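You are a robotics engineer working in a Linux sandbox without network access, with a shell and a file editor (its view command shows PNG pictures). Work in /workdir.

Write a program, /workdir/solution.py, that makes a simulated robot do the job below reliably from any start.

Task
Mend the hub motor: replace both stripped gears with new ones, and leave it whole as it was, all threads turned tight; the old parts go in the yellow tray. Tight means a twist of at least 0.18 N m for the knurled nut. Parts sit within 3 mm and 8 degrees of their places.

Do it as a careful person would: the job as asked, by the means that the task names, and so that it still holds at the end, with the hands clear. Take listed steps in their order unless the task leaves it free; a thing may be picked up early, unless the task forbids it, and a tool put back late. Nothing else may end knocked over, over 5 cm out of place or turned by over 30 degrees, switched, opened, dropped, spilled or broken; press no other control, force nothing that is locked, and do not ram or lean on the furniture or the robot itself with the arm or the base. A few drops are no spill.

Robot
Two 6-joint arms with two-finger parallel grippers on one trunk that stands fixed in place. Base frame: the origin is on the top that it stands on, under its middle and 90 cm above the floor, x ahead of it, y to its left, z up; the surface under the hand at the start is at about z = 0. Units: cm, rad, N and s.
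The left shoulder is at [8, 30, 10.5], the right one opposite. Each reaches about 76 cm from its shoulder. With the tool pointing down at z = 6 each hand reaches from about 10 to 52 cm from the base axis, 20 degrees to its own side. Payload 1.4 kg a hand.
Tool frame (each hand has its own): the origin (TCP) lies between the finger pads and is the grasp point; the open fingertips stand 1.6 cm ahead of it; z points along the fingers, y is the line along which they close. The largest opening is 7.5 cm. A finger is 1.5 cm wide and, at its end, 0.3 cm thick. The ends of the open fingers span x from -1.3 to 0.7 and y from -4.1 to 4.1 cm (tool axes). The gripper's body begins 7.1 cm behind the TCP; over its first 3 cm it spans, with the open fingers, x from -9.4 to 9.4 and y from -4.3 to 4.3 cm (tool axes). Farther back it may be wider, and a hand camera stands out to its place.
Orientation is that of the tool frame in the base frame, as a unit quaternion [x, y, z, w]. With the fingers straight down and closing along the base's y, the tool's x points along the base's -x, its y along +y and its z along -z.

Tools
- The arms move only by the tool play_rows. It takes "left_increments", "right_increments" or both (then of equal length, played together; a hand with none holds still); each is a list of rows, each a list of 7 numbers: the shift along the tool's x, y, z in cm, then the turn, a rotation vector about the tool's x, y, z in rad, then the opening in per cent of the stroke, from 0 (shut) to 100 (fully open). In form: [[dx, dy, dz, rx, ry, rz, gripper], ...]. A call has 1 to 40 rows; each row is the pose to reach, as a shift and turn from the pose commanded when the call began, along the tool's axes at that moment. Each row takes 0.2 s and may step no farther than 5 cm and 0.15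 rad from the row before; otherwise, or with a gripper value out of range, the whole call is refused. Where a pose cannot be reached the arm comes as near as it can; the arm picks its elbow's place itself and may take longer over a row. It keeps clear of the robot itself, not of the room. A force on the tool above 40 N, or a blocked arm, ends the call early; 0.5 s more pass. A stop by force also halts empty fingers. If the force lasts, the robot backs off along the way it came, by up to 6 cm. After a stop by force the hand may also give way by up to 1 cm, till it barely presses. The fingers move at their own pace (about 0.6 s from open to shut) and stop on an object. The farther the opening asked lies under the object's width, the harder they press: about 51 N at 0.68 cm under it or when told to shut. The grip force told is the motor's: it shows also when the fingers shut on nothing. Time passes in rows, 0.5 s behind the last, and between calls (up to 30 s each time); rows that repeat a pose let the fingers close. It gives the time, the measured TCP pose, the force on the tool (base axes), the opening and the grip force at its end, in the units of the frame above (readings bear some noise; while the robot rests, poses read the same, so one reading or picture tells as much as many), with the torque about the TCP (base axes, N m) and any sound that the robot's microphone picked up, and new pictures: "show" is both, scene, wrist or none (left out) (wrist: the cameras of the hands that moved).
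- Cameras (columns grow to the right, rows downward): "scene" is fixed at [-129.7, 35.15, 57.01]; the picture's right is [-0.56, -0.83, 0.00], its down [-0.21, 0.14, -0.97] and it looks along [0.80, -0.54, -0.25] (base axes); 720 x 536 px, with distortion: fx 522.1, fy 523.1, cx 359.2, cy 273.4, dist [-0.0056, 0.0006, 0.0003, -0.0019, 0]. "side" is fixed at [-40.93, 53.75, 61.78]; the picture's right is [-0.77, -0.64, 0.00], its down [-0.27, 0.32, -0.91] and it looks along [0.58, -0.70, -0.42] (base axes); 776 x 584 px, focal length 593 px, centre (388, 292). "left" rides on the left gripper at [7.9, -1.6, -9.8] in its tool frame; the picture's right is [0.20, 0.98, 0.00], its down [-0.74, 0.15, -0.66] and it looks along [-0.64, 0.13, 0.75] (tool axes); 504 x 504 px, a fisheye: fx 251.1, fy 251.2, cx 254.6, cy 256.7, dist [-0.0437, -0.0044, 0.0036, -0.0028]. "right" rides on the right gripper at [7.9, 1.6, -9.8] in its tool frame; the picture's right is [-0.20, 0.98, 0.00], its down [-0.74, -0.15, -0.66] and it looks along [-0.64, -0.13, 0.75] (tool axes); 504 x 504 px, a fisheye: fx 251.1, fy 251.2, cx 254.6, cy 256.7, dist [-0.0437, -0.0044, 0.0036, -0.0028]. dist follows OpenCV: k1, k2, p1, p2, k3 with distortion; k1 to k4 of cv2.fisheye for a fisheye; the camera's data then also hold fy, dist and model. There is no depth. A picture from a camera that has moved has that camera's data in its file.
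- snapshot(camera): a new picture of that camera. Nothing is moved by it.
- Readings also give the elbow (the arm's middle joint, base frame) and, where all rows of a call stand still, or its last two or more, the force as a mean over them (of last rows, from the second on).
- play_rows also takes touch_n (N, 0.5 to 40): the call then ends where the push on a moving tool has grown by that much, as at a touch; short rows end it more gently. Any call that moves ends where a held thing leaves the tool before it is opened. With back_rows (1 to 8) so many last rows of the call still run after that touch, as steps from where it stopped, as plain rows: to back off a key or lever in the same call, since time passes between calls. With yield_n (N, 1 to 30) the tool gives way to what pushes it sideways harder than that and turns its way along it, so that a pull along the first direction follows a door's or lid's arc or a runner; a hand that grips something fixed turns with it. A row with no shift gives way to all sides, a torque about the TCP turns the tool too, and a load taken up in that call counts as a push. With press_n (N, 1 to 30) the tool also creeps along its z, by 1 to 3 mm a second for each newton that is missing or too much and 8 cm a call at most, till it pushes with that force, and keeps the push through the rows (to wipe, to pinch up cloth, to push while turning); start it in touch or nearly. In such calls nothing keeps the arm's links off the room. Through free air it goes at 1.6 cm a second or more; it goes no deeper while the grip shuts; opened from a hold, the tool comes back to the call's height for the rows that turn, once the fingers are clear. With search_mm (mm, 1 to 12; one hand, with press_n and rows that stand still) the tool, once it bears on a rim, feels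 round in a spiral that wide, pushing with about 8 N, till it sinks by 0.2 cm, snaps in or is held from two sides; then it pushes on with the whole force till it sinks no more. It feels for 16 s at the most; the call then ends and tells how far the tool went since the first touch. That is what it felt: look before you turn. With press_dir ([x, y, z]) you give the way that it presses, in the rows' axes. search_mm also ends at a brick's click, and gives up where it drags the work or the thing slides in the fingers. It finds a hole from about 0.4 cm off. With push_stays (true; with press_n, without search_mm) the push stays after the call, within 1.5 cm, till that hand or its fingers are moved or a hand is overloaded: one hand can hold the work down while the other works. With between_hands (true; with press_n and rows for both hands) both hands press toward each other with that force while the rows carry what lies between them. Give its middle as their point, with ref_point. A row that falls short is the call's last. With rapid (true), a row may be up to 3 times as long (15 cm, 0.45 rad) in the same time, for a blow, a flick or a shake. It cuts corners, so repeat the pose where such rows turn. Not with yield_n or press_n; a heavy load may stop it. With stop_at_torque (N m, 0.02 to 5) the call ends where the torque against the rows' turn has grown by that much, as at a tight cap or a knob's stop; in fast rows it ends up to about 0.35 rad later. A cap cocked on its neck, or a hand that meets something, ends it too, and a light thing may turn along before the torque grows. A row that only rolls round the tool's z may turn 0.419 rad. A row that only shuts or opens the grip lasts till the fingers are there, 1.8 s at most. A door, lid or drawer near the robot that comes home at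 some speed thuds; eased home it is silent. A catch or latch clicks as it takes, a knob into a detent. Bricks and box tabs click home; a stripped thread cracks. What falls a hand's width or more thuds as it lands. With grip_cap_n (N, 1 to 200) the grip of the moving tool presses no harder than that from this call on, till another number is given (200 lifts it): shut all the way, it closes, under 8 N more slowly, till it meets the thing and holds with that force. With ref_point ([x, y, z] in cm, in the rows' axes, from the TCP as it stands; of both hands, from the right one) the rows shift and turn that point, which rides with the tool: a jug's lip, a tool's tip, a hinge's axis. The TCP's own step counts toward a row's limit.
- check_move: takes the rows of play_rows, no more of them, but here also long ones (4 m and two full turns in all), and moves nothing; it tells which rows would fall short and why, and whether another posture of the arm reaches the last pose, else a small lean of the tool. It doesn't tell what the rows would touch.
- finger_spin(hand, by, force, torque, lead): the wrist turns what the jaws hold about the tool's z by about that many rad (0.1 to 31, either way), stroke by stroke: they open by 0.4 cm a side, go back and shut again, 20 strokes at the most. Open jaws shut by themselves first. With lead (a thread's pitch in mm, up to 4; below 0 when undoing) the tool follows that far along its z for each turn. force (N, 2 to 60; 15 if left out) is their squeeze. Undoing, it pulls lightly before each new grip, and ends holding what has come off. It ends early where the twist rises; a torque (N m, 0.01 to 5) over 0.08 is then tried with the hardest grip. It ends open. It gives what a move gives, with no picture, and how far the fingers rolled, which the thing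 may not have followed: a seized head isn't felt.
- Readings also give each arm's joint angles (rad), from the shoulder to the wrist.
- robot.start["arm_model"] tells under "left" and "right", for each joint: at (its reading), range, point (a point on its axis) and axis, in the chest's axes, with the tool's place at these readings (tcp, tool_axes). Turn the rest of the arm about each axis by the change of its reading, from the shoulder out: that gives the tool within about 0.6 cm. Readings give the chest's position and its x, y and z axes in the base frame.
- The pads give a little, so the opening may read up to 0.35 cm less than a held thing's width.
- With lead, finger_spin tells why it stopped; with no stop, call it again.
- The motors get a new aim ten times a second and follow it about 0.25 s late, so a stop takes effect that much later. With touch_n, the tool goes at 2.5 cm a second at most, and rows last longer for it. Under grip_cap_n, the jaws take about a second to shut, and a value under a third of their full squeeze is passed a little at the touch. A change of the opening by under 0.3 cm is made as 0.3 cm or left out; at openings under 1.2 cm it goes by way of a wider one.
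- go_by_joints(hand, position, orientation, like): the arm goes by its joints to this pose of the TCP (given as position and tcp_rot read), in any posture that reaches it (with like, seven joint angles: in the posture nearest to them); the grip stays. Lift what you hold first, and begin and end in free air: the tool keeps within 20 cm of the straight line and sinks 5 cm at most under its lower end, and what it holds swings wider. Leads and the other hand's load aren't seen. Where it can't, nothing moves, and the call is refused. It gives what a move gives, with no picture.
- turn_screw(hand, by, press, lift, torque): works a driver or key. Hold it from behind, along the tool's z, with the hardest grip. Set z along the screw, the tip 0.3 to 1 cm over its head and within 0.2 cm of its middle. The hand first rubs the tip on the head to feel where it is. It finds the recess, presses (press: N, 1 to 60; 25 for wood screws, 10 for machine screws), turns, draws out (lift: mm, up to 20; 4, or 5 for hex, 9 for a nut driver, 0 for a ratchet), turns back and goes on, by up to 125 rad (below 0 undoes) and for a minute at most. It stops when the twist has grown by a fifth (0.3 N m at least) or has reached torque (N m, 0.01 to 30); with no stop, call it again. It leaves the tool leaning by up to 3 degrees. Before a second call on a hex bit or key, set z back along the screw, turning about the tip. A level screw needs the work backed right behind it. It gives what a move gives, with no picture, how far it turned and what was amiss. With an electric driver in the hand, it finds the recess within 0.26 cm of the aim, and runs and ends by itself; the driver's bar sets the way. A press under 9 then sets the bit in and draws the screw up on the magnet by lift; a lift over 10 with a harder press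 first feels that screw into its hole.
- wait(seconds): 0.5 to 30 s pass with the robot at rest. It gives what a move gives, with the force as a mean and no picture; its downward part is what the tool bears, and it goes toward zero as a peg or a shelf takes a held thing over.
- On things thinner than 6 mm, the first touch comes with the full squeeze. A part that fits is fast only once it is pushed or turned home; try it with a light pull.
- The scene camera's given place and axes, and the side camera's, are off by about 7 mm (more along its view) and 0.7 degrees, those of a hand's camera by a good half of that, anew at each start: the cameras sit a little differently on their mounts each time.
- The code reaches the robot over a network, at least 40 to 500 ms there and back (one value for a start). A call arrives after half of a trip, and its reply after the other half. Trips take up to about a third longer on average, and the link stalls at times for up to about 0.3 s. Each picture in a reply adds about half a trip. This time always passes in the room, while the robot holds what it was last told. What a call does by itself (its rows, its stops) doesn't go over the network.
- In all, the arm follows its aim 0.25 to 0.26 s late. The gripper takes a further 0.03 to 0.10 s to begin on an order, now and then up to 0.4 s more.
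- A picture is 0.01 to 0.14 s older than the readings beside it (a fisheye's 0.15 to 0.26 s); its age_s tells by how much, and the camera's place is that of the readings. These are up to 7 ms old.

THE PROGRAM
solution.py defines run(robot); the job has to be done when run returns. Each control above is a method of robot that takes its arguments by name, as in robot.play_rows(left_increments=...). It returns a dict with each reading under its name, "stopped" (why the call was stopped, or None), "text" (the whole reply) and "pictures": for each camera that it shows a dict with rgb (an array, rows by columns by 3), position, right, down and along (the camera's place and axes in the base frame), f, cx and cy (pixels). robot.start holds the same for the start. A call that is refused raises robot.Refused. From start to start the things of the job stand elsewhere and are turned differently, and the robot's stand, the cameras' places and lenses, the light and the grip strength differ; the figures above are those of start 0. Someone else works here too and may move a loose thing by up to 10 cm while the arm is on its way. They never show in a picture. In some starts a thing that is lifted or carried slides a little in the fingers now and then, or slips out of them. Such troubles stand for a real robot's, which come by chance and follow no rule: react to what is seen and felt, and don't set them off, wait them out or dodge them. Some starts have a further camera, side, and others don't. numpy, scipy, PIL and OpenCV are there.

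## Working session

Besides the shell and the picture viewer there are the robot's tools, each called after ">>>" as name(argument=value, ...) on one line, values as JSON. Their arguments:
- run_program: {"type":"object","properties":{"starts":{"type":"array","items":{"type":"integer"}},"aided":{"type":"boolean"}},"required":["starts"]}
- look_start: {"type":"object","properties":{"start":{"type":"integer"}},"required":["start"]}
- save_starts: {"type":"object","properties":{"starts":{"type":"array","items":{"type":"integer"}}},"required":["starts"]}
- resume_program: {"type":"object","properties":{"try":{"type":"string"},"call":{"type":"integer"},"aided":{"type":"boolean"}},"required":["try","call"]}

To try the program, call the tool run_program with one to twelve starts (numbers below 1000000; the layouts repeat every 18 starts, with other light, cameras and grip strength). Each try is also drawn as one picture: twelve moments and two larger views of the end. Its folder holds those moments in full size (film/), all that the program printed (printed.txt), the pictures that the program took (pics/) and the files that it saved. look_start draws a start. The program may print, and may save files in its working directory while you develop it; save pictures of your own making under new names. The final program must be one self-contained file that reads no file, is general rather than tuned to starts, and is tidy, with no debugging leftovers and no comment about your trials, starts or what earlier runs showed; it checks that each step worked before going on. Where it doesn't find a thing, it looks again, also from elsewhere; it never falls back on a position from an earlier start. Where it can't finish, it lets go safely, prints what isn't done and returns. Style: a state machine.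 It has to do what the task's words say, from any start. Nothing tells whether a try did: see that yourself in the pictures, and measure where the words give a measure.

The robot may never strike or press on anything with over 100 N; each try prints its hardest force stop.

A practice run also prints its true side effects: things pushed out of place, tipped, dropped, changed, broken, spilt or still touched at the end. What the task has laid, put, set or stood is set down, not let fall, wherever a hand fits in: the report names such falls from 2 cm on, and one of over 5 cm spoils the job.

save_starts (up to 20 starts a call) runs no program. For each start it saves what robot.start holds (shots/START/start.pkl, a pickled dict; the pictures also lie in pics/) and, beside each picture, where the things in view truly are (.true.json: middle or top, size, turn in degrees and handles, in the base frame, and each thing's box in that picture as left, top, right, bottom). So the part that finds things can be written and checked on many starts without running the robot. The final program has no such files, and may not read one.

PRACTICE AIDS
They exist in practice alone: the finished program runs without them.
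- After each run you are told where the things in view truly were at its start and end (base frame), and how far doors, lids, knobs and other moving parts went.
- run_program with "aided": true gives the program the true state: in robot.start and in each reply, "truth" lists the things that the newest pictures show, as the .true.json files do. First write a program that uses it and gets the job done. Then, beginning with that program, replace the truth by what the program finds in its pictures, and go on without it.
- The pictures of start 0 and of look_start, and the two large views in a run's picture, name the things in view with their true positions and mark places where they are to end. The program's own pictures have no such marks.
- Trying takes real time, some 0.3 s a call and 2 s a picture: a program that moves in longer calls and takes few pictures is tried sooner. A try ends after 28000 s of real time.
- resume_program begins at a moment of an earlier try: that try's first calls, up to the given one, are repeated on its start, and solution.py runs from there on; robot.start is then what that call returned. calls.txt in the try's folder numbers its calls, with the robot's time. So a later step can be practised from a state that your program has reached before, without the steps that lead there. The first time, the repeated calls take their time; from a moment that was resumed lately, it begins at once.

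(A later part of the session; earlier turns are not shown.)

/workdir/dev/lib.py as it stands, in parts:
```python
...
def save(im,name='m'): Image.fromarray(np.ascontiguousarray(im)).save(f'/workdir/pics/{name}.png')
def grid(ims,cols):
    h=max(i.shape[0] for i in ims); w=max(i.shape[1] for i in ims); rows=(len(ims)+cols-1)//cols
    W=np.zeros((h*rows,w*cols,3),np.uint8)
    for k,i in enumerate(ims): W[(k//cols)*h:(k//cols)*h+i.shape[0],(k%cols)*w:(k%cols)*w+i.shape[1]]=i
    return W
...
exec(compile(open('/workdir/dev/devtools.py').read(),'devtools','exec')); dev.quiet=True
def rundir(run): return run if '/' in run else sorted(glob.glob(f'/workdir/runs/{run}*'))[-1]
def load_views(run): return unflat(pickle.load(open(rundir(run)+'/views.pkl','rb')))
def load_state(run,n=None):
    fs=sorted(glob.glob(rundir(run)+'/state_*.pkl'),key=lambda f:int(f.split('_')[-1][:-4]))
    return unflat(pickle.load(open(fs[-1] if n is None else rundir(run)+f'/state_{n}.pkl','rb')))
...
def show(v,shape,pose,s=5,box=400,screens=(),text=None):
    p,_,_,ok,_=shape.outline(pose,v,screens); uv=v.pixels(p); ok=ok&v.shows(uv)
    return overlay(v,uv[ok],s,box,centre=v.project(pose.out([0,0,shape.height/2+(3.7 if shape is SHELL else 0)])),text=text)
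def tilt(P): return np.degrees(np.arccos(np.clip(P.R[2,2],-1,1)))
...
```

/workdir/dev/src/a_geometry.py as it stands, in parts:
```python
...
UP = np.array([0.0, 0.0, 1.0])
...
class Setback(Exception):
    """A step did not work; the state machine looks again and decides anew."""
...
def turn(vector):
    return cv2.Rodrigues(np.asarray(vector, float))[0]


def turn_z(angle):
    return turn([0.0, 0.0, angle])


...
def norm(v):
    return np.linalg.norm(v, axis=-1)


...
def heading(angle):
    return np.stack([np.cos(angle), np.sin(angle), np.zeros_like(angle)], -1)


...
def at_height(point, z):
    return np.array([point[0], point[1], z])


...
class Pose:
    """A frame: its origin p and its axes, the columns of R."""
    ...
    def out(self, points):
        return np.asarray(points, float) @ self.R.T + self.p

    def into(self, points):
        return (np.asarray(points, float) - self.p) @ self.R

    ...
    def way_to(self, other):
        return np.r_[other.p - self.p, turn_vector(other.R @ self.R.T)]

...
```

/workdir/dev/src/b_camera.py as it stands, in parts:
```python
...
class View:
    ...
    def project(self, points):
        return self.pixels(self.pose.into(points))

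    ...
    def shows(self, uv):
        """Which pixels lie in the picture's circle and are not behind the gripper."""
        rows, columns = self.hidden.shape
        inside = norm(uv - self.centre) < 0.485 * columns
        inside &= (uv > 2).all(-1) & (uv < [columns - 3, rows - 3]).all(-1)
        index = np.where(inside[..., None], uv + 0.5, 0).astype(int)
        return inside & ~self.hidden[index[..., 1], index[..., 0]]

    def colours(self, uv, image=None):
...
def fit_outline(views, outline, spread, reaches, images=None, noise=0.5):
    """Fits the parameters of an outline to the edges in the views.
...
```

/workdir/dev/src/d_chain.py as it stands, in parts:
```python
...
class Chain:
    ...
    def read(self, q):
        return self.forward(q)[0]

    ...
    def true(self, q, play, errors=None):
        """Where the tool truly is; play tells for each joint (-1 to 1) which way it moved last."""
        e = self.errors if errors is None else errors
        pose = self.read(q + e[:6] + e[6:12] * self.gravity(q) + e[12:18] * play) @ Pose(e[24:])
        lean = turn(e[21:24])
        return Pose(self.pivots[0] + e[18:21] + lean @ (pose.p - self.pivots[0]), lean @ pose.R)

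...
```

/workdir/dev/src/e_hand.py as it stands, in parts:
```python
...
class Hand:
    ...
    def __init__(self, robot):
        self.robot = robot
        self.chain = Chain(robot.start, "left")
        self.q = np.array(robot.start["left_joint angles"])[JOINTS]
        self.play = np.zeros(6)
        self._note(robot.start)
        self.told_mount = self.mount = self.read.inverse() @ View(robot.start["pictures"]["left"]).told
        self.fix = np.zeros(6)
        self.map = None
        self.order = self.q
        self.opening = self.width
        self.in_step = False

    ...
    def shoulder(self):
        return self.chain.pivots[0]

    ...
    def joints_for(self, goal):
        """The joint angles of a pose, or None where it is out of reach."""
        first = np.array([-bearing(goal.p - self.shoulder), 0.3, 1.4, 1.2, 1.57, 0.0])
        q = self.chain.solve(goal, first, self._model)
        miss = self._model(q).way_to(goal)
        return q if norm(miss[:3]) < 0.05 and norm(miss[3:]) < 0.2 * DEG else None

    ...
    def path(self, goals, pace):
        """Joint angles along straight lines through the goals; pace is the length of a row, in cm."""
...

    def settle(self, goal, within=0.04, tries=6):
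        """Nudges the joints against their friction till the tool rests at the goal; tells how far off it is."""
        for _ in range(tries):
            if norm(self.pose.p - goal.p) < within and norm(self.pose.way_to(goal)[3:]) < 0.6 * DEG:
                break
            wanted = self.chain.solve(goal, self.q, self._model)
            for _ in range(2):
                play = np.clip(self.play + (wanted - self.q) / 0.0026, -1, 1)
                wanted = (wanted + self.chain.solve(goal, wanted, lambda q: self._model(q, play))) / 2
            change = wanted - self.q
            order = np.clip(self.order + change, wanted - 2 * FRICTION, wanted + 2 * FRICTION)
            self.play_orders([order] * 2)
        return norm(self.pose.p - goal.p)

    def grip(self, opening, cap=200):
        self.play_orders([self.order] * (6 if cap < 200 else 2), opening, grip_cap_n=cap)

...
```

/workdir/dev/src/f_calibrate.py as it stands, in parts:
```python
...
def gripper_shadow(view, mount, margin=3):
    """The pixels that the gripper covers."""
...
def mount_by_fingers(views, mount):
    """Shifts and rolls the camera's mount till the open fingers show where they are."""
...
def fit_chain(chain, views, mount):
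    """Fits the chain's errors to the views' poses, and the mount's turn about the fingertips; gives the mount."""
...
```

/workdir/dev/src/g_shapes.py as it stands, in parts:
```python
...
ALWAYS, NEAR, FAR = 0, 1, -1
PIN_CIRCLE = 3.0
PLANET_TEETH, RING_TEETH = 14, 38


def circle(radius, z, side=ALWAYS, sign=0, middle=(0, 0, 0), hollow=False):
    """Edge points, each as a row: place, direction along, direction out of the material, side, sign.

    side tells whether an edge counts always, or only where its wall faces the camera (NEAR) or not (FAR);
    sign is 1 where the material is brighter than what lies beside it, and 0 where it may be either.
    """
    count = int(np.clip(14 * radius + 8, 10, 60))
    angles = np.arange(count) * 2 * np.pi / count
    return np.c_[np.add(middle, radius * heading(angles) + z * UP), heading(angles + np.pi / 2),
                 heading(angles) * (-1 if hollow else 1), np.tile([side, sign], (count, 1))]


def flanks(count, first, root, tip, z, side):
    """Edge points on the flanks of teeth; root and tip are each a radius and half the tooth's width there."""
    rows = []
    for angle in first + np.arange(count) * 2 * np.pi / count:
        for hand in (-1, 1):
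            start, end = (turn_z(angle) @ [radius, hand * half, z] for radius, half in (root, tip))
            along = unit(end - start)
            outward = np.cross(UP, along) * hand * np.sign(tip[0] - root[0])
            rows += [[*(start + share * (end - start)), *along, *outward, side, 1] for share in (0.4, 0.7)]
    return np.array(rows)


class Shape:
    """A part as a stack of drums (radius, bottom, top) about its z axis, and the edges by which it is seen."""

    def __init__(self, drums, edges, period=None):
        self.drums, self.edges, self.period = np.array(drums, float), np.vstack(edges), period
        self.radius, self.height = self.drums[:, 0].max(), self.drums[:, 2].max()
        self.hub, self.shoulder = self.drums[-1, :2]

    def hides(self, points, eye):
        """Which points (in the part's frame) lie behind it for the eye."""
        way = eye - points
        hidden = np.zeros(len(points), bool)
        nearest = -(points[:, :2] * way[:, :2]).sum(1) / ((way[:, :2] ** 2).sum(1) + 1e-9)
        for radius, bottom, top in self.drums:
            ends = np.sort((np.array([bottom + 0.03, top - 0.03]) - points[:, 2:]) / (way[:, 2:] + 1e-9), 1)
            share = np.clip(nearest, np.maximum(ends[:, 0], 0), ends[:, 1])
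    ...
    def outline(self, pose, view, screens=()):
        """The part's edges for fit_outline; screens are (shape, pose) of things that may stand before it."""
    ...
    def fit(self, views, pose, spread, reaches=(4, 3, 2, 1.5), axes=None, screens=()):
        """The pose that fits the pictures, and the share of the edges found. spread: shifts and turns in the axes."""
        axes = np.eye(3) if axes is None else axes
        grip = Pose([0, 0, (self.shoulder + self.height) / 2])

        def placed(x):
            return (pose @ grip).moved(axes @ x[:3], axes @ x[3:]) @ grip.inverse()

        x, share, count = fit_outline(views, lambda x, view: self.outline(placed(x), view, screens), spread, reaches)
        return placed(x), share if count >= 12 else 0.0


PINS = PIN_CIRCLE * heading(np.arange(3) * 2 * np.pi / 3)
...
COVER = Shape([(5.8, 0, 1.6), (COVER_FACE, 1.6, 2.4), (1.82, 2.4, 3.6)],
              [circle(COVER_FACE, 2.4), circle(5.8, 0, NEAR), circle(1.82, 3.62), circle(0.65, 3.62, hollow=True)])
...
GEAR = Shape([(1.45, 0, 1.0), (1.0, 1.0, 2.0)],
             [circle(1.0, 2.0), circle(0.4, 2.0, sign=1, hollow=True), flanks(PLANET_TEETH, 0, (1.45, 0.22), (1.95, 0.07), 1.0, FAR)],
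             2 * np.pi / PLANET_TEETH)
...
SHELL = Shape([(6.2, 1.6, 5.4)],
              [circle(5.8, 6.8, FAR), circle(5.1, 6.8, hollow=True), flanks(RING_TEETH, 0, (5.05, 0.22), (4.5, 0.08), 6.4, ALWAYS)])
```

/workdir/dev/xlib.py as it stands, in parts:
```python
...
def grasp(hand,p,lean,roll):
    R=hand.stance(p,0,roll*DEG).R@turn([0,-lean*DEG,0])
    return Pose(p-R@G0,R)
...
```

```bash
cd /workdir/runs && for s in 1 2 3 5 9 10 12 16 17; do echo "== $s"; grep -E "face|chain rms|FAILED|look" 022_start$s/dev.txt | cut -c1-200 | grep -v "motor?" ; done; grep -c "at " 022_start10/dev.txt; grep -E "reach|forearm|leant|stop" 022_start*/dev.txt | head
```

```text
== 1
[3 4s] face [31.29  5.37  8.78]
[27 36s] face [31.58  5.51  9.09] [-1.06 -0.2 ] 0.009 0.879 map 292 [ 58 118  65  71 107  49  91  75  39  54 134 100]
[27 36s] chain rms [2.66 0.89 1.51 0.59 1.72 1.44] errors [-0.    0.34  0.5   0.55  0.01  1.98] mount [ 0.05  0.03 -0.04 -0.01 -0.  ]
[27 36s] chain rms [2.66 0.9  1.51 0.58 1.72 1.44] errors [-0.    0.35  0.49  0.55  0.    1.49] mount [ 0.05  0.01 -0.05 -0.   -0.  ]
[29 42s] look 55 [ 0.42 -0.14  0.35 -0.04  0.07 -0.01]
[31 44s] look 21 [ 0.52 -1.42 -0.04 -0.15 -0.07  0.05]
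[33 46s] look 44 [ 0.33 -0.44 -0.04 -0.02 -0.04  0.06]
[35 49s] look 69 [ 0.05 -0.42  0.34 -0.02  0.11  0.05]
[37 52s] look 22 [-0.44  0.59  0.34  0.05  0.03  0.05]
== 2
[3 4s] face [31.06  4.83 10.01]
[27 35s] face [31.29  5.4   9.88] [-2.06  0.41] 0.011 0.855 map 408 [104 150 111 138 128  88 110  94  37  85 179 141]
[27 35s] chain rms [1.62 0.57 0.68 0.5  1.1  1.73] errors [ 0.46  0.23  0.58  2.17  2.52 -0.04] mount [ 0.03 -0.09  0.1  -0.    0.01]
[27 35s] chain rms [1.63 0.57 0.68 0.5  1.1  1.73] errors [ 0.46  0.22  0.55  2.16  2.52 -0.17] mount [ 0.02 -0.1   0.1  -0.    0.  ]
[29 42s] look 83 [ 0.18 -0.54  0.23  0.09  0.03  0.01]
[31 44s] look 34 [ 0.25 -0.98 -0.18 -0.02 -0.1   0.14]
[33 46s] look 80 [ 0.37 -0.62 -0.04  0.07 -0.04  0.05]
[35 48s] look 103 [-0.05  0.02  0.08 -0.05  0.   -0.03]
[37 51s] look 22 [-0.16  0.12  0.29  0.02 -0.01  0.06]
== 3
[3 4s] face [32.72  4.9   9.33]
[27 36s] face [32.48  5.33  9.29] [-1.13 -0.95] -0.004 0.853 map 430 [109 158  89 129 124  81 122  98  59 109 209 167]
[27 36s] chain rms [1.89 1.46 1.99 1.39 2.08 1.6 ] errors [-0.58  0.21  0.87  1.6  -0.63 -2.42] mount [-0.    0.17  0.04 -0.   -0.  ]
[27 36s] chain rms [1.89 1.47 1.99 1.39 2.08 1.6 ] errors [-0.58  0.22  0.86  1.6  -0.64 -2.79] mount [ 0.    0.15  0.04 -0.   -0.  ]
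[29 42s] look 113 [ 0.   -0.28 -0.22 -0.02  0.01  0.02]
[31 44s] look 38 [ 0.01 -1.19 -0.36 -0.18 -0.04  0.05]
[33 47s] look 112 [-0.03 -0.79 -0.4   0.01 -0.05 -0.07]
[35 49s] look 114 [-0.02 -0.4  -0.03 -0.04  0.05 -0.29]
[37 52s] look 46 [-0.25 -0.21 -0.27  0.05 -0.06 -0.16]
== 5
[3 4s] face [30.19  7.2   8.35]
[27 42s] face [31.53  6.6   9.83] [-0.52  1.29] -0.021 0.847 map 508 [122 208 146 174 184  96 130 100  51 115 245 180]
[27 42s] chain rms [1.68 1.58 0.98 0.84 0.98 1.87] errors [-0.54 -0.26 -0.16 -3.25  0.82 -4.06] mount [ 0.15  0.05  0.07 -0.    0.01]
[27 42s] chain rms [1.68 1.58 0.98 0.84 0.96 1.87] errors [-0.54 -0.26 -0.17 -3.26  0.81 -4.25] mount [ 0.15  0.04  0.07 -0.    0.  ]
[29 49s] look 99 [ 0.43  0.   -0.12 -0.   -0.05  0.17]
[31 52s] look 62 [ 0.78 -0.14 -0.46  0.05 -0.1   0.03]
[33 55s] look 110 [-0.16 -0.37  0.12  0.03 -0.07  0.04]
[35 57s] look 95 [-0.02 -0.82 -0.33 -0.14 -0.08 -0.27]
[37 61s] look 29 [-0.69  0.29 -0.2   0.01  0.01  0.09]
== 9
[3 4s] face [32.37  3.8   9.81]
[27 44s] face [31.53  4.79  8.73] [-2.18 -1.58] 0.024 0.867 map 443 [101 173  88 141 143  94 133 115  92  93 177 170]
[27 44s] chain rms [0.78 1.1  0.73 0.97 1.36 1.5 ] errors [ 0.26  0.57  0.31  6.28 -0.02  1.22] mount [ 0.12  0.03  0.09 -0.   -0.  ]
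[27 44s] chain rms [0.78 1.1  0.73 0.97 1.36 1.5 ] errors [ 0.26  0.58  0.32  6.29 -0.02  0.87] mount [ 0.13  0.01  0.09 -0.   -0.  ]
[29 51s] look 108 [-0.11 -1.   -0.14  0.08 -0.05 -0.04]
[31 54s] look 53 [ 0.84 -0.5  -0.36 -0.04 -0.12  0.06]
[33 57s] look 101 [-0.53 -1.33  0.06  0.01  0.03 -0.17]
[35 60s] look 101 [ 0.06  0.28  0.3  -0.06  0.06 -0.01]
[37 64s] look 57 [-0.52 -0.57  0.11  0.09  0.08 -0.12]
== 10
[3 4s] face [30.63  5.04  8.82]
[27 42s] face [31.11  5.48  9.26] [-2.85  1.59] -0.01 0.828 map 288 [ 62 124  61  98  97  58  85  64  17  31 123  92]
[27 42s] chain rms [ 3.39 11.13 12.03 10.63  3.97  1.87] errors [ 0.14  0.97  0.7  -0.1   3.49 -2.09] mount [ 0.05  0.07 -0.04  0.   -0.  ]
[27 42s] FAILED Setback("the pictures do not agree with the arm's readings")
== 12
[3 4s] face [31.91  5.33  9.66]
[27 34s] face [31.67  5.43  9.43] [-0.21 -1.04] 0.022 0.832 map 360 [103 144  94 108 126  57 124  71  35  97 172 129]
[27 34s] chain rms [1.24 1.64 0.9  1.15 1.07 3.02] errors [ 0.4  -0.38 -0.3   2.84 -1.62  3.74] mount [ 0.02 -0.05 -0.03 -0.   -0.  ]
[27 34s] chain rms [1.23 1.65 0.9  1.14 1.08 3.02] errors [ 0.4  -0.37 -0.31  2.84 -1.63  3.37] mount [ 0.03 -0.07 -0.03 -0.   -0.  ]
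[29 40s] look 77 [ 0.24 -0.05  0.02 -0.05 -0.02  0.03]
[31 42s] look 23 [ 0.72 -0.99 -0.13 -0.04 -0.17  0.09]
[33 44s] look 72 [ 0.21 -0.49 -0.37  0.05 -0.01 -0.04]
[35 47s] look 71 [ 0.03 -0.72 -0.22 -0.13 -0.12 -0.16]
[37 49s] look 26 [-0.69 -0.1  -0.1   0.04 -0.   -0.09]
== 16
[3 4s] face [32.42  4.95  9.38]
[27 37s] face [32.26  5.63  9.33] [-1.07 -0.21] -0.0 0.812 map 457 [129 176 117 149 159  80 115 103  54 118 207 166]
[27 37s] chain rms [1.11 0.98 0.98 0.81 1.21 1.69] errors [0.3  0.12 0.48 2.05 0.52 1.4 ] mount [-0.07  0.02  0.03 -0.    0.  ]
[27 37s] chain rms [1.11 0.98 0.98 0.82 1.21 1.69] errors [0.3  0.12 0.47 2.05 0.52 1.37] mount [-0.07  0.01  0.03 -0.    0.  ]
[29 43s] look 136 [-0.29 -0.23  0.05  0.05  0.02  0.01]
[31 46s] look 49 [-0.04 -0.63 -0.42 -0.11 -0.12  0.06]
[33 48s] look 117 [-0.15 -1.12 -0.3  -0.01  0.01 -0.1 ]
[35 50s] look 108 [-0.33 -0.27  0.12 -0.02 -0.02 -0.06]
[37 53s] look 38 [-0.33 -0.29  0.58  0.05 -0.09 -0.25]
== 17
[3 4s] face [31.47  5.91  9.07]
[27 39s] face [31.57  6.03  9.29] [-0.63 -0.21] 0.008 0.816 map 434 [117 180  79 113 152  79 133 109  37 102 189 165]
[27 39s] chain rms [1.21 1.86 1.25 0.82 1.06 1.35] errors [ 0.24  0.04 -0.08  1.11 -0.19  2.21] mount [ 0.12  0.18  0.07 -0.01  0.  ]
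[27 39s] chain rms [1.2  1.87 1.25 0.8  1.06 1.35] errors [ 0.24  0.04 -0.11  1.11 -0.2   1.67] mount [ 0.13  0.15  0.06 -0.    0.  ]
[29 46s] look 81 [ 0.08 -0.26 -0.02 -0.05  0.05  0.08]
[31 48s] look 37 [ 0.55 -0.58 -0.61 -0.1  -0.12  0.05]
[33 51s] look 88 [ 0.47 -0.26  0.39 -0.09  0.06  0.14]
[35 53s] look 111 [ 0.08  0.2  -0.06 -0.15 -0.02  0.06]
[37 56s] look 32 [-0.33  0.29  0.28  0.01 -0.04  0.11]
13
```

```bash
cd /workdir/dev && sed -i 's/        self.opening = self.width$/        self.opening = STROKE/' src/e_hand.py && cat > g1.py <<'EOF'
from lib import *
ims=[]
for s in (1,2,3,5,9,10,12,16,17):
    V=load_views(f'022_start{s}')
    for n in (2,10):
        v=V[n]; im=np.ascontiguousarray(cv2.resize(v.rgb[::-1,::-1],None,fx=.5,fy=.5,interpolation=cv2.INTER_AREA)); cv2.putText(im,f'{s}',(4,16),0,.6,(255,255,0),2); ims.append(im)
save(grid(ims,6))
EOF
python g1.py
```

```text
(no output)
```

View /workdir/pics/m.png

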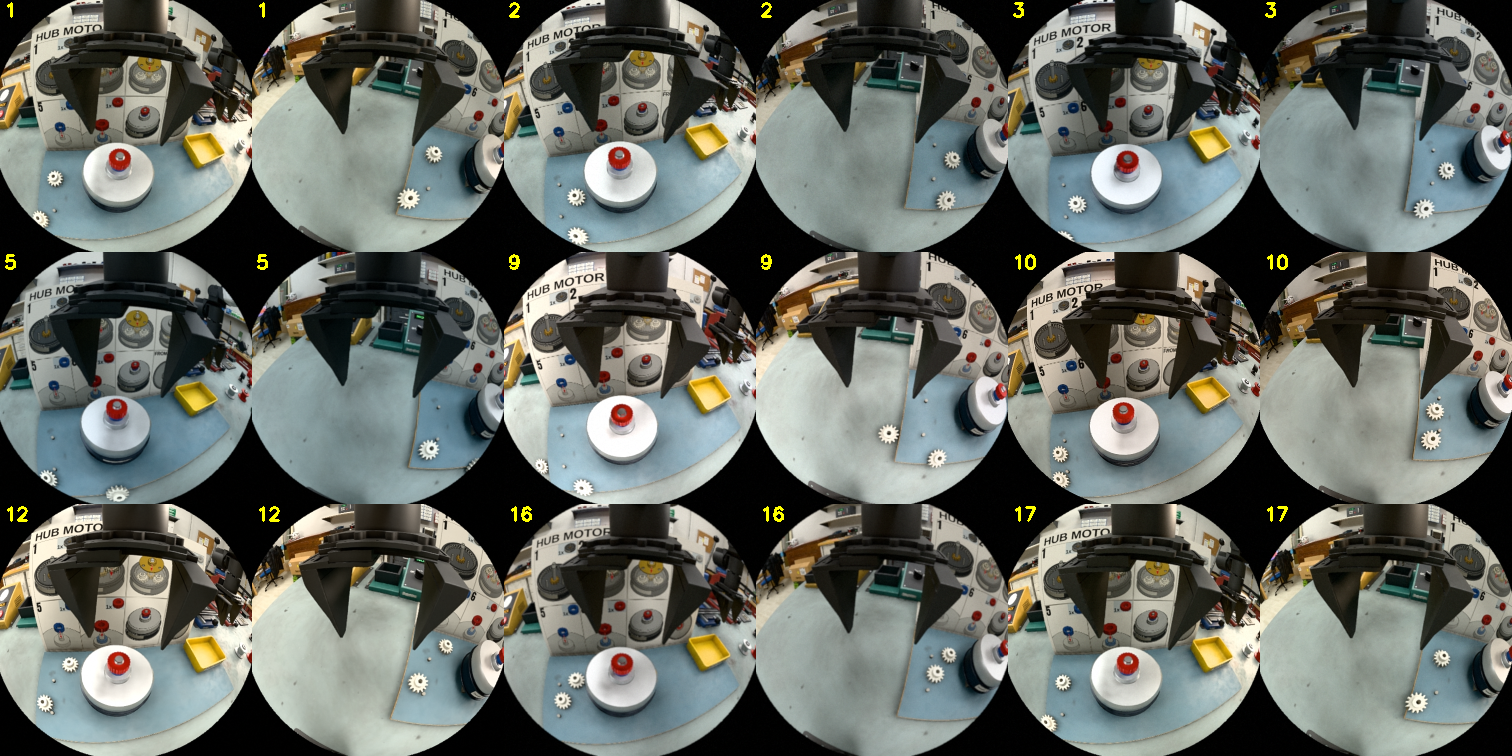

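```bash
cd /workdir/dev && cat > g2.py <<'EOF'
from lib import *
exec(open('xlib.py').read().split('def screens')[0])
V=load_views('022_start10')[1:13]
print('start 10: BA pose minus told pose per view (mm)'); print(np.array([v.told.way_to(v.pose)[:3]*10 for v in V]).round(0).T)
for s in (1,2,3,5,9,12,16,17):
    S=load_state(f'022_start{s}'); hand,face=S['hand'],S['face']; V=load_views(f'022_start{s}'); b=face[2]-9.2
    W=[]
    for v in V[1:]:
        uv=v.project(face+4*heading(np.arange(24)*.26)); ok=v.shows(uv)
        W.append(np.median(v.colours(uv[ok]),0) if ok.sum()>8 else [np.nan]*3)
    W=np.array(W); print(s,'cover',np.nanmedian(W,0),'G',W[:,1].round(0))
    need=[]
    for z,rolls in ((13.6,(-100,-50,0,50,100)),(14.7,(0,)),(15.0,(90,)),(17.2,(0,)),(11,(13,))):
        need.append(next((l for l in range(0,40,2) if all(hand.joints_for(grasp(hand,at_height(face,b+z),l,r)) is not None for r in rolls)),None))
    need.append(next((l for l in range(0,70,2) if hand.joints_for(grasp(hand,at_height(face+[6.5,-24.8,0],b+4),l,0)) is not None),None))
    P=hand.map.points; sd=np.sqrt(np.linalg.eigvalsh(hand.map.covariance)[:,2])
    near=(sd<1)&(P[:,2]>b+3.5)&(norm(P[:,:2]-hand.shoulder[:2])<62)&(norm(P[:,:2]-face[:2])>7)
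    wall=np.abs(P[:,0]-face[0]-11.5-.21*(P[:,2]-b))<1.2
    print('   leans',need,'wall pts',(near&wall).sum(),'y',np.percentile(P[near&wall,1]-face[1]+6.3,[0,3,97,100]).round(0),'z',(P[near&wall,2].max()-b).round(),'others',(P[near&~wall&(P[:,0]<48)]-face+[31.8,6.3,9.2]).round(0).astype(int).tolist())
EOF
python g2.py
```

```text
start 10: BA pose minus told pose per view (mm)
[[  0.  -4. -12.  -3.  -4. -11.  -2.  -4. -16.  -6.  -5.  -0.]
 [-13.  -7.  -9.  -7.  -7.  -6.  -7.  -7.   1.  -6.  -5.  -8.]
 [ 10.   1.  -7.  -4.   0.  -1.   8.  10.  12.   9.   5.   8.]]
1 cover [205.45 203.25 192.47] G [240. 219. 193. 233. 214. 203. 238.  nan  nan 197. 248. 184. 188.  nan 200. 182.  nan]
   leans [0, 2, 0, 8, 0, 28] wall pts 165 y [-13.  -7.  23.  24.] z 29.0 others [[42, -13, 5], [43, -1, 5], [31, -25, 4], [31, -21, 6], [31, -15, 4], [44, -8, 14], [36, -14, 4], [33, 18, 4], [24, 23, 4], [45, -1, 15], [24, 23, 4], [23, 23, 4], [34, 20, 4], [45, 18, 18], [45, 16, 14], [25, 23, 4]]
2 cover [224.14 224.8  220.82] G [235. 224. 208. 249. 229. 203. 225.  nan  nan 184. 226. 208. 214.  nan 229. 237.  nan]
   leans [0, 0, 0, 6, 0, 28] wall pts 172 y [-13.  -7.  21.  24.] z 29.0 others [[39, -15, 5], [45, 15, 14], [43, -11, 6], [45, -4, 14], [36, -15, 4], [31, 15, 4], [22, 17, 4], [44, 22, 8], [45, 17, 18], [46, 3, 18], [44, -2, 15], [44, -2, 15]]
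3 cover [220.03 227.59 232.51] G [247. 242. 195. 230. 225. 207. 254.  nan  nan 225. 236. 223. 233. 230. 222. 224.  nan]
   leans [0, 0, 0, 6, 0, 28] wall pts 180 y [-12.  -7.  23.  23.] z 29.0 others [[41, -15, 4], [44, -3, 9], [32, -14, 4], [29, 16, 6], [29, 16, 4], [21, 20, 5], [45, -3, 4], [46, 17, 18], [24, 28, 22], [19, 22, 4], [43, 17, 9]]
5 cover [178.53 189.82 196.49] G [242. 189. 244. 201. 194. 177. 254.  nan  nan 177. 180. 194. 184.  nan 190. 185.  nan]
   leans [4, 6, None, 10, 0, 30] wall pts 219 y [-13.  -9.  23.  23.] z 29.0 others [[33, -22, 5], [39, -15, 5], [43, 0, 7], [45, 2, 15], [44, -6, 11], [44, -6, 11], [33, -25, 4], [42, 12, 7], [24, 21, 5], [24, 21, 5], [23, 21, 4], [23, 21, 4]]
9 cover [251.02 243.39 242.78] G [255. 254. 208. 254. 251. 243. 225.  nan  nan 229. 239. 246. 241. 254. 243.  nan  nan]
   leans [0, 0, 0, 4, 0, 26] wall pts 189 y [-12.  -6.  22.  23.] z 29.0 others [[33, -23, 5], [31, -25, 4], [31, -14, 4], [44, -2, 8], [43, 12, 7], [22, 17, 5]]
12 cover [247.25 241.05 230.08] G [255. 247. 238. 254. 242. 225. 250.  nan  nan 228. 236. 239. 241.  nan 222. 241.  nan]
   leans [0, 2, 0, 6, 0, 30] wall pts 133 y [-16.  -6.  22.  23.] z 26.0 others [[40, -15, 4], [46, -2, 7], [30, -24, 5], [43, 18, 8], [28, 21, 5], [37, -14, 4], [29, 21, 4], [29, 21, 4], [38, 16, 4]]
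16 cover [205.6  204.75 203.52] G [227. 205. 195. 253. 214. 209. 247. 236.  nan 198. 194. 203. 190. 241. 194. 196.  nan]
   leans [0, 2, 0, 6, 0, 28] wall pts 200 y [-16.  -6.  22.  23.] z 29.0 others [[40, -15, 4], [42, -16, 4], [38, -14, 4], [43, 4, 11], [43, 4, 11], [30, 18, 4], [31, 19, 4], [45, -2, 15], [43, -6, 6], [20, 3, 6], [41, 17, 21], [30, 17, 4]]
17 cover [205.45 203.25 192.47] G [240. 219. 193. 233. 214. 203. 238.  nan  nan 197. 248. 184. 188.  nan 200. 182.  nan]
   leans [0, 2, 0, 8, 0, 28] wall pts 165 y [-13.  -7.  23.  24.] z 29.0 others [[42, -13, 5], [43, -1, 5], [31, -25, 4], [31, -21, 6], [31, -15, 4], [44, -8, 14], [36, -14, 4], [33, 18, 4], [24, 23, 4], [45, -1, 15], [24, 23, 4], [23, 23, 4], [34, 20, 4], [45, 18, 18], [45, 16, 14], [25, 23, 4]]
```

```bash
cd /workdir/dev && python - <<'EOF'
import re
def sub(f,a,b):
    s=open(f).read(); assert s.count(a)==1,(f,a,s.count(a)); open(f,'w').write(s.replace(a,b))
sub('lib.py',"def rundir(run): return run if '/' in run else sorted(","def rundir(run): return run if '/' in run else f'/workdir/runs/{run}' if os.path.isdir(f'/workdir/runs/{run}') else sorted(")
s=open('src/e_hand.py').read()
i=s.index('    def settle('); j=s.index('    def grip(')
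open('src/e_hand.py','w').write(s[:i]+s[j:])
sub('src/f_calibrate.py','''    for _ in range(2):
        mount = fit_chain(hand.chain, views, mount_by_fingers(views, mount))
    for view in views:
        view.hidden = gripper_shadow(view, mount)
''','''    firm = [view for view, support in zip(views, room.support) if support >= 30]
    if len(firm) < 8:
        raise Setback("too few of the pictures can be placed")
    for _ in range(2):
        mount = fit_chain(hand.chain, firm, mount_by_fingers(views, mount))
    for view in views:
        view.hidden = gripper_shadow(view, mount)
        if view not in firm:
            view.pose = hand.chain.true(view.q, view.play) @ mount
''')
sub('src/g_shapes.py','''def flanks(''','''def rectangle(half_x, half_y, z, side):
    """Edge points on the sides of a rectangle."""
    rows = []
    for angle, (ahead, beside) in zip(np.arange(4) * np.pi / 2, [(half_x, half_y), (half_y, half_x)] * 2):
        outward, along = turn_z(angle).T[:2]
        rows += [[*(ahead * outward + share * beside * along + z * UP), *along, *outward, side, 0]
                 for share in np.linspace(-0.85, 0.85, 12)]
    return np.array(rows)


def flanks(''')
sub('src/g_shapes.py','''    """A part as a stack of drums (radius, bottom, top) about its z axis, and the edges by which it is seen."""

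    def __init__(self, drums, edges, period=None):
        self.drums, self.edges, self.period = np.array(drums, float), np.vstack(edges), period
        self.radius, self.height = self.drums[:, 0].max(), self.drums[:, 2].max()
        self.hub, self.shoulder = self.drums[-1, :2]
''','''    """A thing as a stack of drums (radius, bottom, top) about its z axis, and the edges by which it is seen.

    period is the turn after which it looks the same (None: any turn); skin holds points all over its outside.
    """

    def __init__(self, drums, edges, period=None):
        self.drums, self.edges, self.period = np.array(drums, float), np.vstack(edges), period
        self.height = self.drums[:, 2].max()
        self.hub, self.shoulder = self.drums[-1, :2]
        self.skin = np.vstack([self.edges] + [circle(radius, z) for radius, bottom, top in self.drums
                                              for z in np.linspace(bottom, top, int(top - bottom) + 2)])[:, :3]
        self.radius = norm(self.skin[:, :2]).max()
''')
s=open('src/g_shapes.py').read()
s+='''HUBS = Shape([(0.7, 6.4, 12.9)], [circle(radius, 7.4, middle=pin, hollow=hollow) for pin in PINS
                                  for radius, hollow in ((1.0, False), (0.4, True))], 2 * np.pi / 3)
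TRAY = Shape([(4.5, 0, 0.4)], [rectangle(6.5, 5.0, 3.0, FAR), rectangle(6.5, 5.0, 0, NEAR)], np.pi)
'''
open('src/g_shapes.py','w').write(s)
EOF
cat > src/h_seeing.py <<'EOF'


# ---------------------------------------------------------------- finding things

HELD_FAST = 1e-4    # the spread of what a fit must not change
CELL = 0.25         # size of a cell in a plan of the bench
RED, BLUE, PALE = (200, 35, 30), (20, 70, 150), (235, 232, 222)
YELLOW, BROWN = (225, 180, 50), (165, 110, 55)


def log_colour(rgb):
    return np.log(np.maximum(rgb, 0) + 15.0)


def tint_error(rgb, colour):
    """How far colours lie from the given one, whatever their brightness; up to 1 counts as alike."""
    seen, wanted = (c - c.mean(-1, keepdims=True) for c in (log_colour(rgb), log_colour(np.array(colour))))
    return norm(seen - wanted) / (0.2 + 0.3 * norm(wanted))


def colour_of(shape, pose, views, screens=()):
    """The colour that the views show on the thing's top."""
    points = pose.out(circle(0.75 * shape.hub, shape.height)[:, :3])
    colours = [view.colours(view.project(points[in_sight(view, points, screens)])) for view in views
               if in_sight(view, points, screens).any()]
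    return np.median(np.vstack(colours), 0) if colours else np.zeros(3)


def in_sight(view, points, screens=()):
    seen = view.shows(view.project(points))
    for shape, place in screens:
        seen &= ~shape.hides(place.into(points), place.into(view.pose.p))
    return seen


def plan_grid(centre, half):
    steps = np.arange(-half, half, CELL)
    return np.stack(np.meshgrid(centre[0] + steps, centre[1] + steps, [centre[2]], indexing="ij"), -1)[:, :, 0]


def from_above(view, grid):
    """The view's colours on a level grid, and the cells that it shows from near enough and steeply enough."""
    uv, way = view.project(grid), view.pose.p - grid
    return view.colours(uv), view.shows(uv) & (norm(way) < 50) & (way[..., 2] > 0.4 * norm(way))


def ring_mean(values, shown, inner, outer):
    """For each cell, the mean of the shown values in a ring round it, and the share of the ring that is shown."""
    off = np.hypot(*np.mgrid[-int(outer / CELL):int(outer / CELL) + 1, -int(outer / CELL):int(outer / CELL) + 1]) * CELL
    ring = ((off >= inner) & (off <= outer)).astype(np.float32)
    total, share = (cv2.filter2D(np.float32(a), -1, ring / ring.sum(), borderType=cv2.BORDER_CONSTANT)
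                    for a in (values * shown, shown))
    return total / np.maximum(share, 0.05), share


def likely_places(shape, colour, views, grids):
    """The places, best first, where a patch of the thing's size and colour stands out in the views.

    grids: pairs of a level grid and a mask of the cells where the thing's middle may be.
    """
    peaks = []
    for grid, allowed in grids:
        total, count = np.zeros((2, *allowed.shape))
        for view in views:
            rgb, shown = from_above(view, grid)
            unlike = np.minimum(norm(log_colour(rgb) - log_colour(np.array(colour))), 1.3) + (tint_error(rgb, colour) > 1.2)
            within, seen = ring_mean(unlike, shown, 0.3 * shape.radius, 0.75 * shape.radius)
            around, _ = ring_mean(np.minimum(unlike, 1.3), shown, 1.1 * shape.radius, 1.1 * shape.radius + 1)
            total += (around - within) * (seen > 0.6)
            count += seen > 0.6
        score = total / (count + 0.5) * allowed
        best = (score == cv2.dilate(score, np.ones((9, 9)))) & (score > 0.08)
        peaks += zip(score[best], grid[best])
    places = []
    for _, place in sorted(peaks, key=lambda peak: -peak[0]):
        if all(norm((place - other)[:2]) > 1.2 * shape.radius for other in places):
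            places.append(place)
    return places


def fit_anyhow(shape, views, middle, screens):
    """The best pose of a thing whose middle is about known: first upright, then, if that fits badly, leaning."""
    rim = circle(0.8 * shape.radius, 0)[:, :3] + middle
    views = sorted((view for view in views if in_sight(view, rim, screens).mean() > 0.5),
                   key=lambda view: norm(view.pose.p - middle))[:4]
    best, most = None, 0
    if len(views) < 2:
        return best, most, views
    yaws = np.arange(0, shape.period or 1e-3, 0.25 / shape.radius ** 0.75 if shape.radius < 5 else 0.4)
    for leans in [np.zeros(3)], 0.55 * heading(np.arange(6) * np.pi / 3):
        for lean in leans:
            for yaw in yaws:
                guess = Pose(middle, turn(lean) @ turn_z(yaw)) @ Pose(-shape.height / 2 * UP)
                pose, share = shape.fit(views, guess, [0.4, 0.4, 0.5, 0.08, 0.08, 0.1 if shape.period else HELD_FAST],
                                        (7, 4, 3, 2), screens=screens)
                if share > most:
                    best, most = pose, share
        if most > 0.7:
            break
    return best, most, views
EOF
cat > g3.py <<'EOF'
from lib import *
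import sys
ims=[]
for s in (1,2,3,5,9,12,16,17):
    S=load_state(f'022_start{s}'); hand,face=S['hand'],S['face']; V=load_views(f'022_start{s}')[1:13]; b=face[2]-9.2
    M=Pose(at_height(face,b)); scr=[(SHELL,M),(COVER,M@Pose([0,0,6.8]))]
    off=M.p-[31.8,6.3,0]
    for shape,colour,n in ((GEAR,PALE,3),(TRAY,YELLOW,1)):
        t=time.time(); grids=[]
        for z in (0,1.2):
            g=plan_grid(M.p+[0,0,z+shape.height/2],40); grids.append((g,(g[...,0]<face[0]+11)&(norm(g[...,:2]-face[:2])>7.5)&(norm(g[...,:2]-hand.shoulder[:2])<66)))
        P=likely_places(shape,colour,V,grids); t1=time.time()-t
        print(s,len(P),'places',round(t1,1),'s')
        for p in P[:n]:
            t=time.time(); pose,share,W=fit_anyhow(shape,V,p,scr)
            if pose is None: print('    ',p-off,'none'); continue
            c=colour_of(shape,pose,W,scr)
            print('    ',(p-off).round(1),(pose.out([0,0,shape.height/2])-off).round(2),'tilt %.0f yaw %.0f share %.2f'%(tilt(pose),yaw(pose),share),c.round(),'%.2f'%tint_error(c,colour),'%.1fs'%(time.time()-t))
            if share>.45: ims.append(show(W[0],shape,pose,2.5 if shape is GEAR else 1.5,200,scr,s))
save(grid(ims,8))
EOF
python g3.py
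```

```text
1 40 places 0.7 s
     [20.6 17.3  2.2] [20.42 17.4   2.23] tilt 1 yaw 2 share 0.87 [249. 233. 207.] 0.41 0.3s
     [23.3 26.3  1. ] [23.21 26.38  1.03] tilt 0 yaw 24 share 0.89 [249. 236. 213.] 0.32 0.3s
     [ 30.  -27.4   2.2] [ 30.33 -27.06   2.7 ] tilt 35 yaw 15 share 0.42 [196. 190. 171.] 0.26 2.1s
1 1 places 0.8 s
     [ 37.3 -21.2   1.4] [ 37.15 -21.41   1.11] tilt 4 yaw 85 share 0.64 [239. 188.  85.] 0.62 5.1s
2 41 places 0.7 s
     [30.6 15.6  2.2] [30.57 15.6   2.24] tilt 1 yaw 26 share 0.89 [234. 232. 217.] 0.07 0.3s
     [22.  16.5  2.2] [22.07 16.67  2.27] tilt 1 yaw 6 share 0.84 [244. 240. 224.] 0.10 0.3s
     [ 30.  -27.4   2.2] [ 30.51 -27.01   2.58] tilt 38 yaw 25 share 0.37 [207. 201. 179.] 0.29 2.0s
2 1 places 0.9 s
     [ 36.8 -21.5   1.4] [ 36.95 -21.48   1.  ] tilt 4 yaw 85 share 0.57 [240. 204. 100.] 0.79 5.2s
3 38 places 0.8 s
     [29.  16.5  2.2] [29.03 16.57  2.27] tilt 1 yaw 20 share 0.83 [241. 242. 233.] 0.08 0.3s
     [21.  20.5  2.2] [20.88 20.57  2.31] tilt 0 yaw 7 share 0.84 [245. 245. 237.] 0.07 0.3s
     [11. 25.  1.] [10.75 24.96  1.43] tilt 39 yaw 9 share 0.24 [105. 117. 118.] 0.54 1.5s
3 1 places 0.8 s
     [ 37.3 -23.5   0.2] [ 37.22 -22.87   0.47] tilt 6 yaw 93 share 0.54 [242. 206.  93.] 0.68 5.1s
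5 32 places 0.7 s
     [23.8 21.   2.2] [23.73 21.06  2.26] tilt 1 yaw 19 share 0.82 [251. 255. 250.] 0.16 0.3s
     [19.8  8.8  2.2] [19.72  8.91  1.98] tilt 36 yaw 22 share 0.91 [239. 246. 237.] 0.16 2.1s
     [18.3 19.6  1. ] [18.55 19.62  1.54] tilt 38 yaw 14 share 0.17 [135. 154. 156.] 0.64 2.1s
5 1 places 0.9 s
     [ 37.6 -24.    0.2] [ 37.   -22.7    1.26] tilt 12 yaw 96 share 0.59 [216. 185.  44.] 0.18 5.1s
9 50 places 0.8 s
     [21.6 16.   2.2] [21.63 16.09  2.29] tilt 1 yaw 2 share 0.81 [254. 253. 242.] 0.02 0.3s
     [26.  26.3  1. ] [25.83 26.2   1.15] tilt 1 yaw 19 share 0.78 [254. 254. 251.] 0.13 0.3s
     [11.6 25.8  1. ] [11.39 26.17  0.8 ] tilt 28 yaw 9 share 0.29 [183. 193. 187.] 0.26 1.6s
9 1 places 0.9 s
     [ 35.8 -21.7   1.4] [ 36.   -21.34   1.12] tilt 2 yaw 91 share 0.69 [254. 214. 116.] 0.92 5.1s
12 51 places 0.7 s
     [38.3 15.8  2.2] [38.07 15.77  2.27] tilt 1 yaw 13 share 0.86 [255. 255. 241.] 0.05 0.3s
     [28.3 21.3  2.2] [28.32 21.24  2.27] tilt 2 yaw 9 share 0.83 [255. 255. 238.] 0.07 0.3s
     [ 29.6 -27.2   2.2] [ 30.04 -26.43   2.7 ] tilt 27 yaw 4 share 0.34 [207. 197. 169.] 0.47 2.1s
12 1 places 0.9 s
     [ 35.8 -21.7   1.4] [ 36.21 -21.52   0.96] tilt 2 yaw 88 share 0.67 [255. 215. 103.] 0.75 5.1s
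16 39 places 0.7 s
     [30.  18.6  2.2] [29.93 18.5   2.29] tilt 1 yaw 10 share 0.84 [244. 241. 228.] 0.04 0.3s
     [35.  15.6  2.2] [34.82 15.39  2.27] tilt 1 yaw 13 share 0.77 [241. 235. 220.] 0.11 0.3s
     [  2.6 -18.7   2.2] [  3.04 -18.56   1.83] tilt 45 yaw 28 share 0.21 [132. 141. 136.] 0.30 1.1s
16 1 places 0.9 s
     [ 36.8 -23.7   0.2] [ 36.53 -22.48   0.99] tilt 8 yaw 94 share 0.54 [235. 194.  57.] 0.08 5.3s
17 41 places 0.8 s
     [34.1 19.6  2.2] [33.95 19.55  2.27] tilt 2 yaw 6 share 0.84 [241. 237. 219.] 0.13 0.3s
     [23.8 23.   2.2] [23.82 22.96  2.28] tilt 2 yaw -7 share 0.82 [250. 248. 228.] 0.13 0.3s
     [ 29.8 -27.4   2.2] [ 30.43 -27.76   2.06] tilt 31 yaw 12 share 0.35 [227. 212. 176.] 0.63 2.1s
17 1 places 0.9 s
     [ 35.8 -21.7   1.4] [ 35.72 -21.15   1.3 ] tilt 2 yaw 91 share 0.67 [246. 206.  95.] 0.69 5.1s
```

View /workdir/pics/m.png

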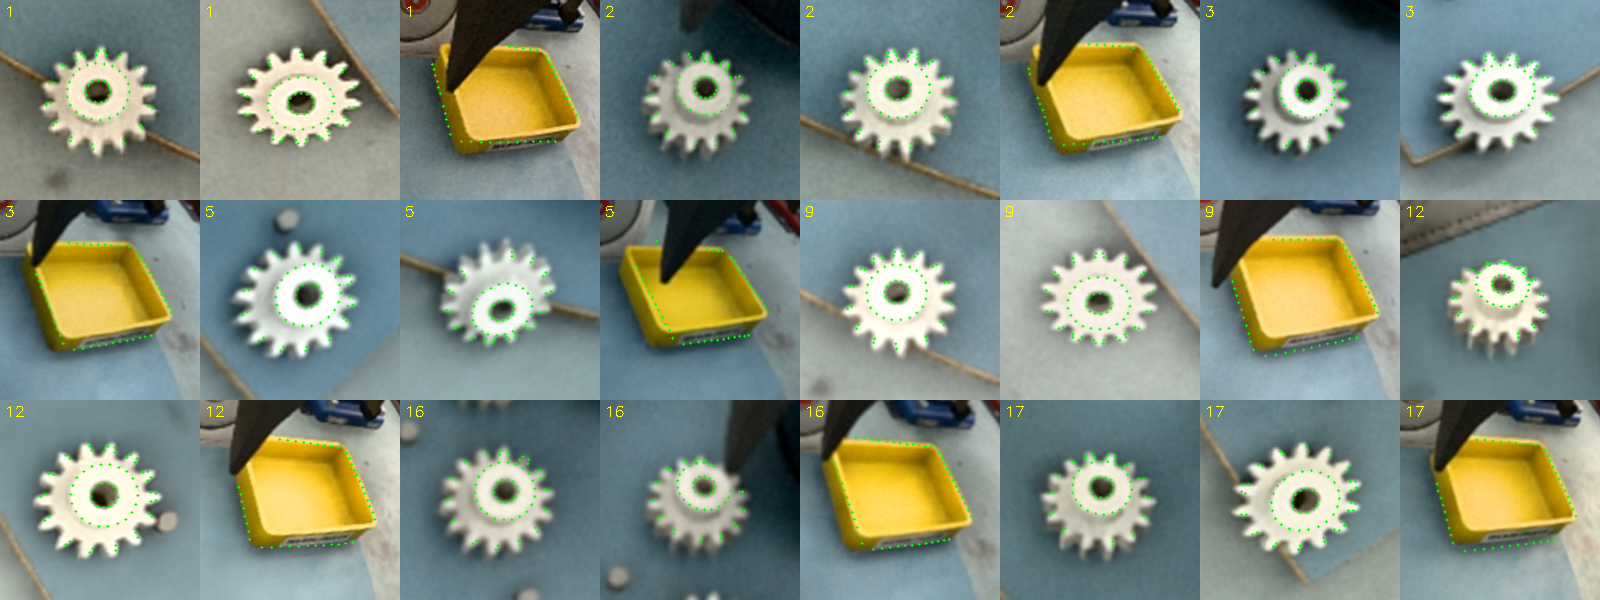

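```bash
cd /workdir/dev && cat > ed.py <<'EOF'
def sub(f,a,b):
    f='/workdir/dev/'+f; s=open(f).read(); assert s.count(a)==1,(f,a,s.count(a)); open(f,'w').write(s.replace(a,b))
def cut(f,a,b,new=''):
    f='/workdir/dev/'+f; s=open(f).read(); assert s.count(a)==1,(f,a,s.count(a)); i=s.index(a); j=s.index(b,i) if b else len(s); open(f,'w').write(s[:i]+new+s[j:])
EOF
python - <<'EOF'
from ed import *
sub('src/g_shapes.py','''        self.height = self.drums[:, 2].max()
        self.hub, self.shoulder = self.drums[-1, :2]
''','''        self.hub, self.shoulder, self.top = self.drums[-1]
''')
sub('src/g_shapes.py','''        self.radius = norm(self.skin[:, :2]).max()
''','''        self.radius, self.height = norm(self.skin[:, :2]).max(), self.skin[:, 2].max()

    def image(self, view):
        """The picture in which its edges are sought."""
        return view.rgb.astype(np.float32)
''')
sub('src/g_shapes.py','''        x, share, count = fit_outline(views, lambda x, view: self.outline(placed(x), view, screens), spread, reaches)
        return placed(x), share if count >= 12 else 0.0

''','''        x, share, count = fit_outline(views, lambda x, view: self.outline(placed(x), view, screens), spread, reaches,
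                                      [self.image(view) for view in views])
        return placed(x), share if count >= 12 else 0.0


class YellowShape(Shape):
    """A thing that is seen by the border of its colour alone."""

    def image(self, view):
        return np.float32(100 * np.clip(2 - tint_error(view.rgb, YELLOW), 0, 1.2))

''')
sub('src/g_shapes.py','''TRAY = Shape(''','''TRAY = YellowShape(''')
sub('src/g_shapes.py','''*along, *outward, side, 0]
                 for share''','''*along, *outward, side, 1]
                 for share''')
cut('src/h_seeing.py','RED, BLUE, PALE','def colour_of','\n\n')
sub('src/h_seeing.py','circle(0.75 * shape.hub, shape.height)','circle(0.75 * shape.hub, shape.top)')
sub('src/g_shapes.py','''PLANET_TEETH, RING_TEETH = 14, 38

''','''PLANET_TEETH, RING_TEETH = 14, 38
RED, BLUE, PALE = (200, 35, 30), (20, 70, 150), (235, 232, 222)
YELLOW, BROWN = (225, 180, 50), (165, 110, 55)


def log_colour(rgb):
    return np.log(np.maximum(rgb, 0) + 15.0)


def tint_error(rgb, colour):
    """How far colours lie from the given one, whatever their brightness; up to 1 counts as alike."""
    seen, wanted = (c - c.mean(-1, keepdims=True) for c in (log_colour(rgb), log_colour(colour)))
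    return norm(seen - wanted) / (0.2 + 0.3 * norm(wanted))

''')
sub('src/h_seeing.py','log_colour(np.array(colour))','log_colour(colour)')
EOF
sed -i 's/for shape,colour,n in ((GEAR,PALE,3),(TRAY,YELLOW,1)):/for shape,colour,n in ((TRAY,YELLOW,1),):/' g3.py; python g3.py
```

```text
1 1 places 0.9 s
     [ 37.3 -21.2   1.5] [ 36.57 -21.35   2.54] tilt 0 yaw 91 share 0.72 [240. 191.  81.] 0.54 1.2s
2 1 places 0.9 s
     [ 36.8 -21.2   1.5] [ 36.36 -21.29   2.58] tilt 1 yaw 89 share 0.70 [242. 205. 103.] 0.83 8.0s
3 1 places 0.9 s
     [ 36.6 -21.7   1.5] [ 36.83 -21.31   2.58] tilt 1 yaw 91 share 0.73 [242. 207.  93.] 0.68 1.1s
5 1 places 0.9 s
     [ 37.6 -21.7   1.5] [ 36.93 -21.1    2.74] tilt 1 yaw 91 share 0.77 [225. 194.  45.] 0.20 1.1s
9 1 places 0.9 s
     [ 35.8 -21.7   1.5] [ 36.25 -21.23   2.7 ] tilt 1 yaw 90 share 0.71 [254. 213. 112.] 0.88 1.1s
12 1 places 0.9 s
     [ 35.6 -21.5   1.5] [ 35.75 -21.07   2.47] tilt 24 yaw 85 share 0.52 [255. 220. 122.] 0.98 7.8s
16 1 places 0.9 s
     [ 35.8 -21.4   1.5] [ 36.31 -21.2    2.72] tilt 0 yaw 90 share 0.76 [237. 194.  60.] 0.15 1.1s
17 1 places 0.9 s
     [ 35.8 -21.4   1.5] [ 36.06 -21.14   2.72] tilt 1 yaw 89 share 0.75 [245. 205.  96.] 0.71 1.1s
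```

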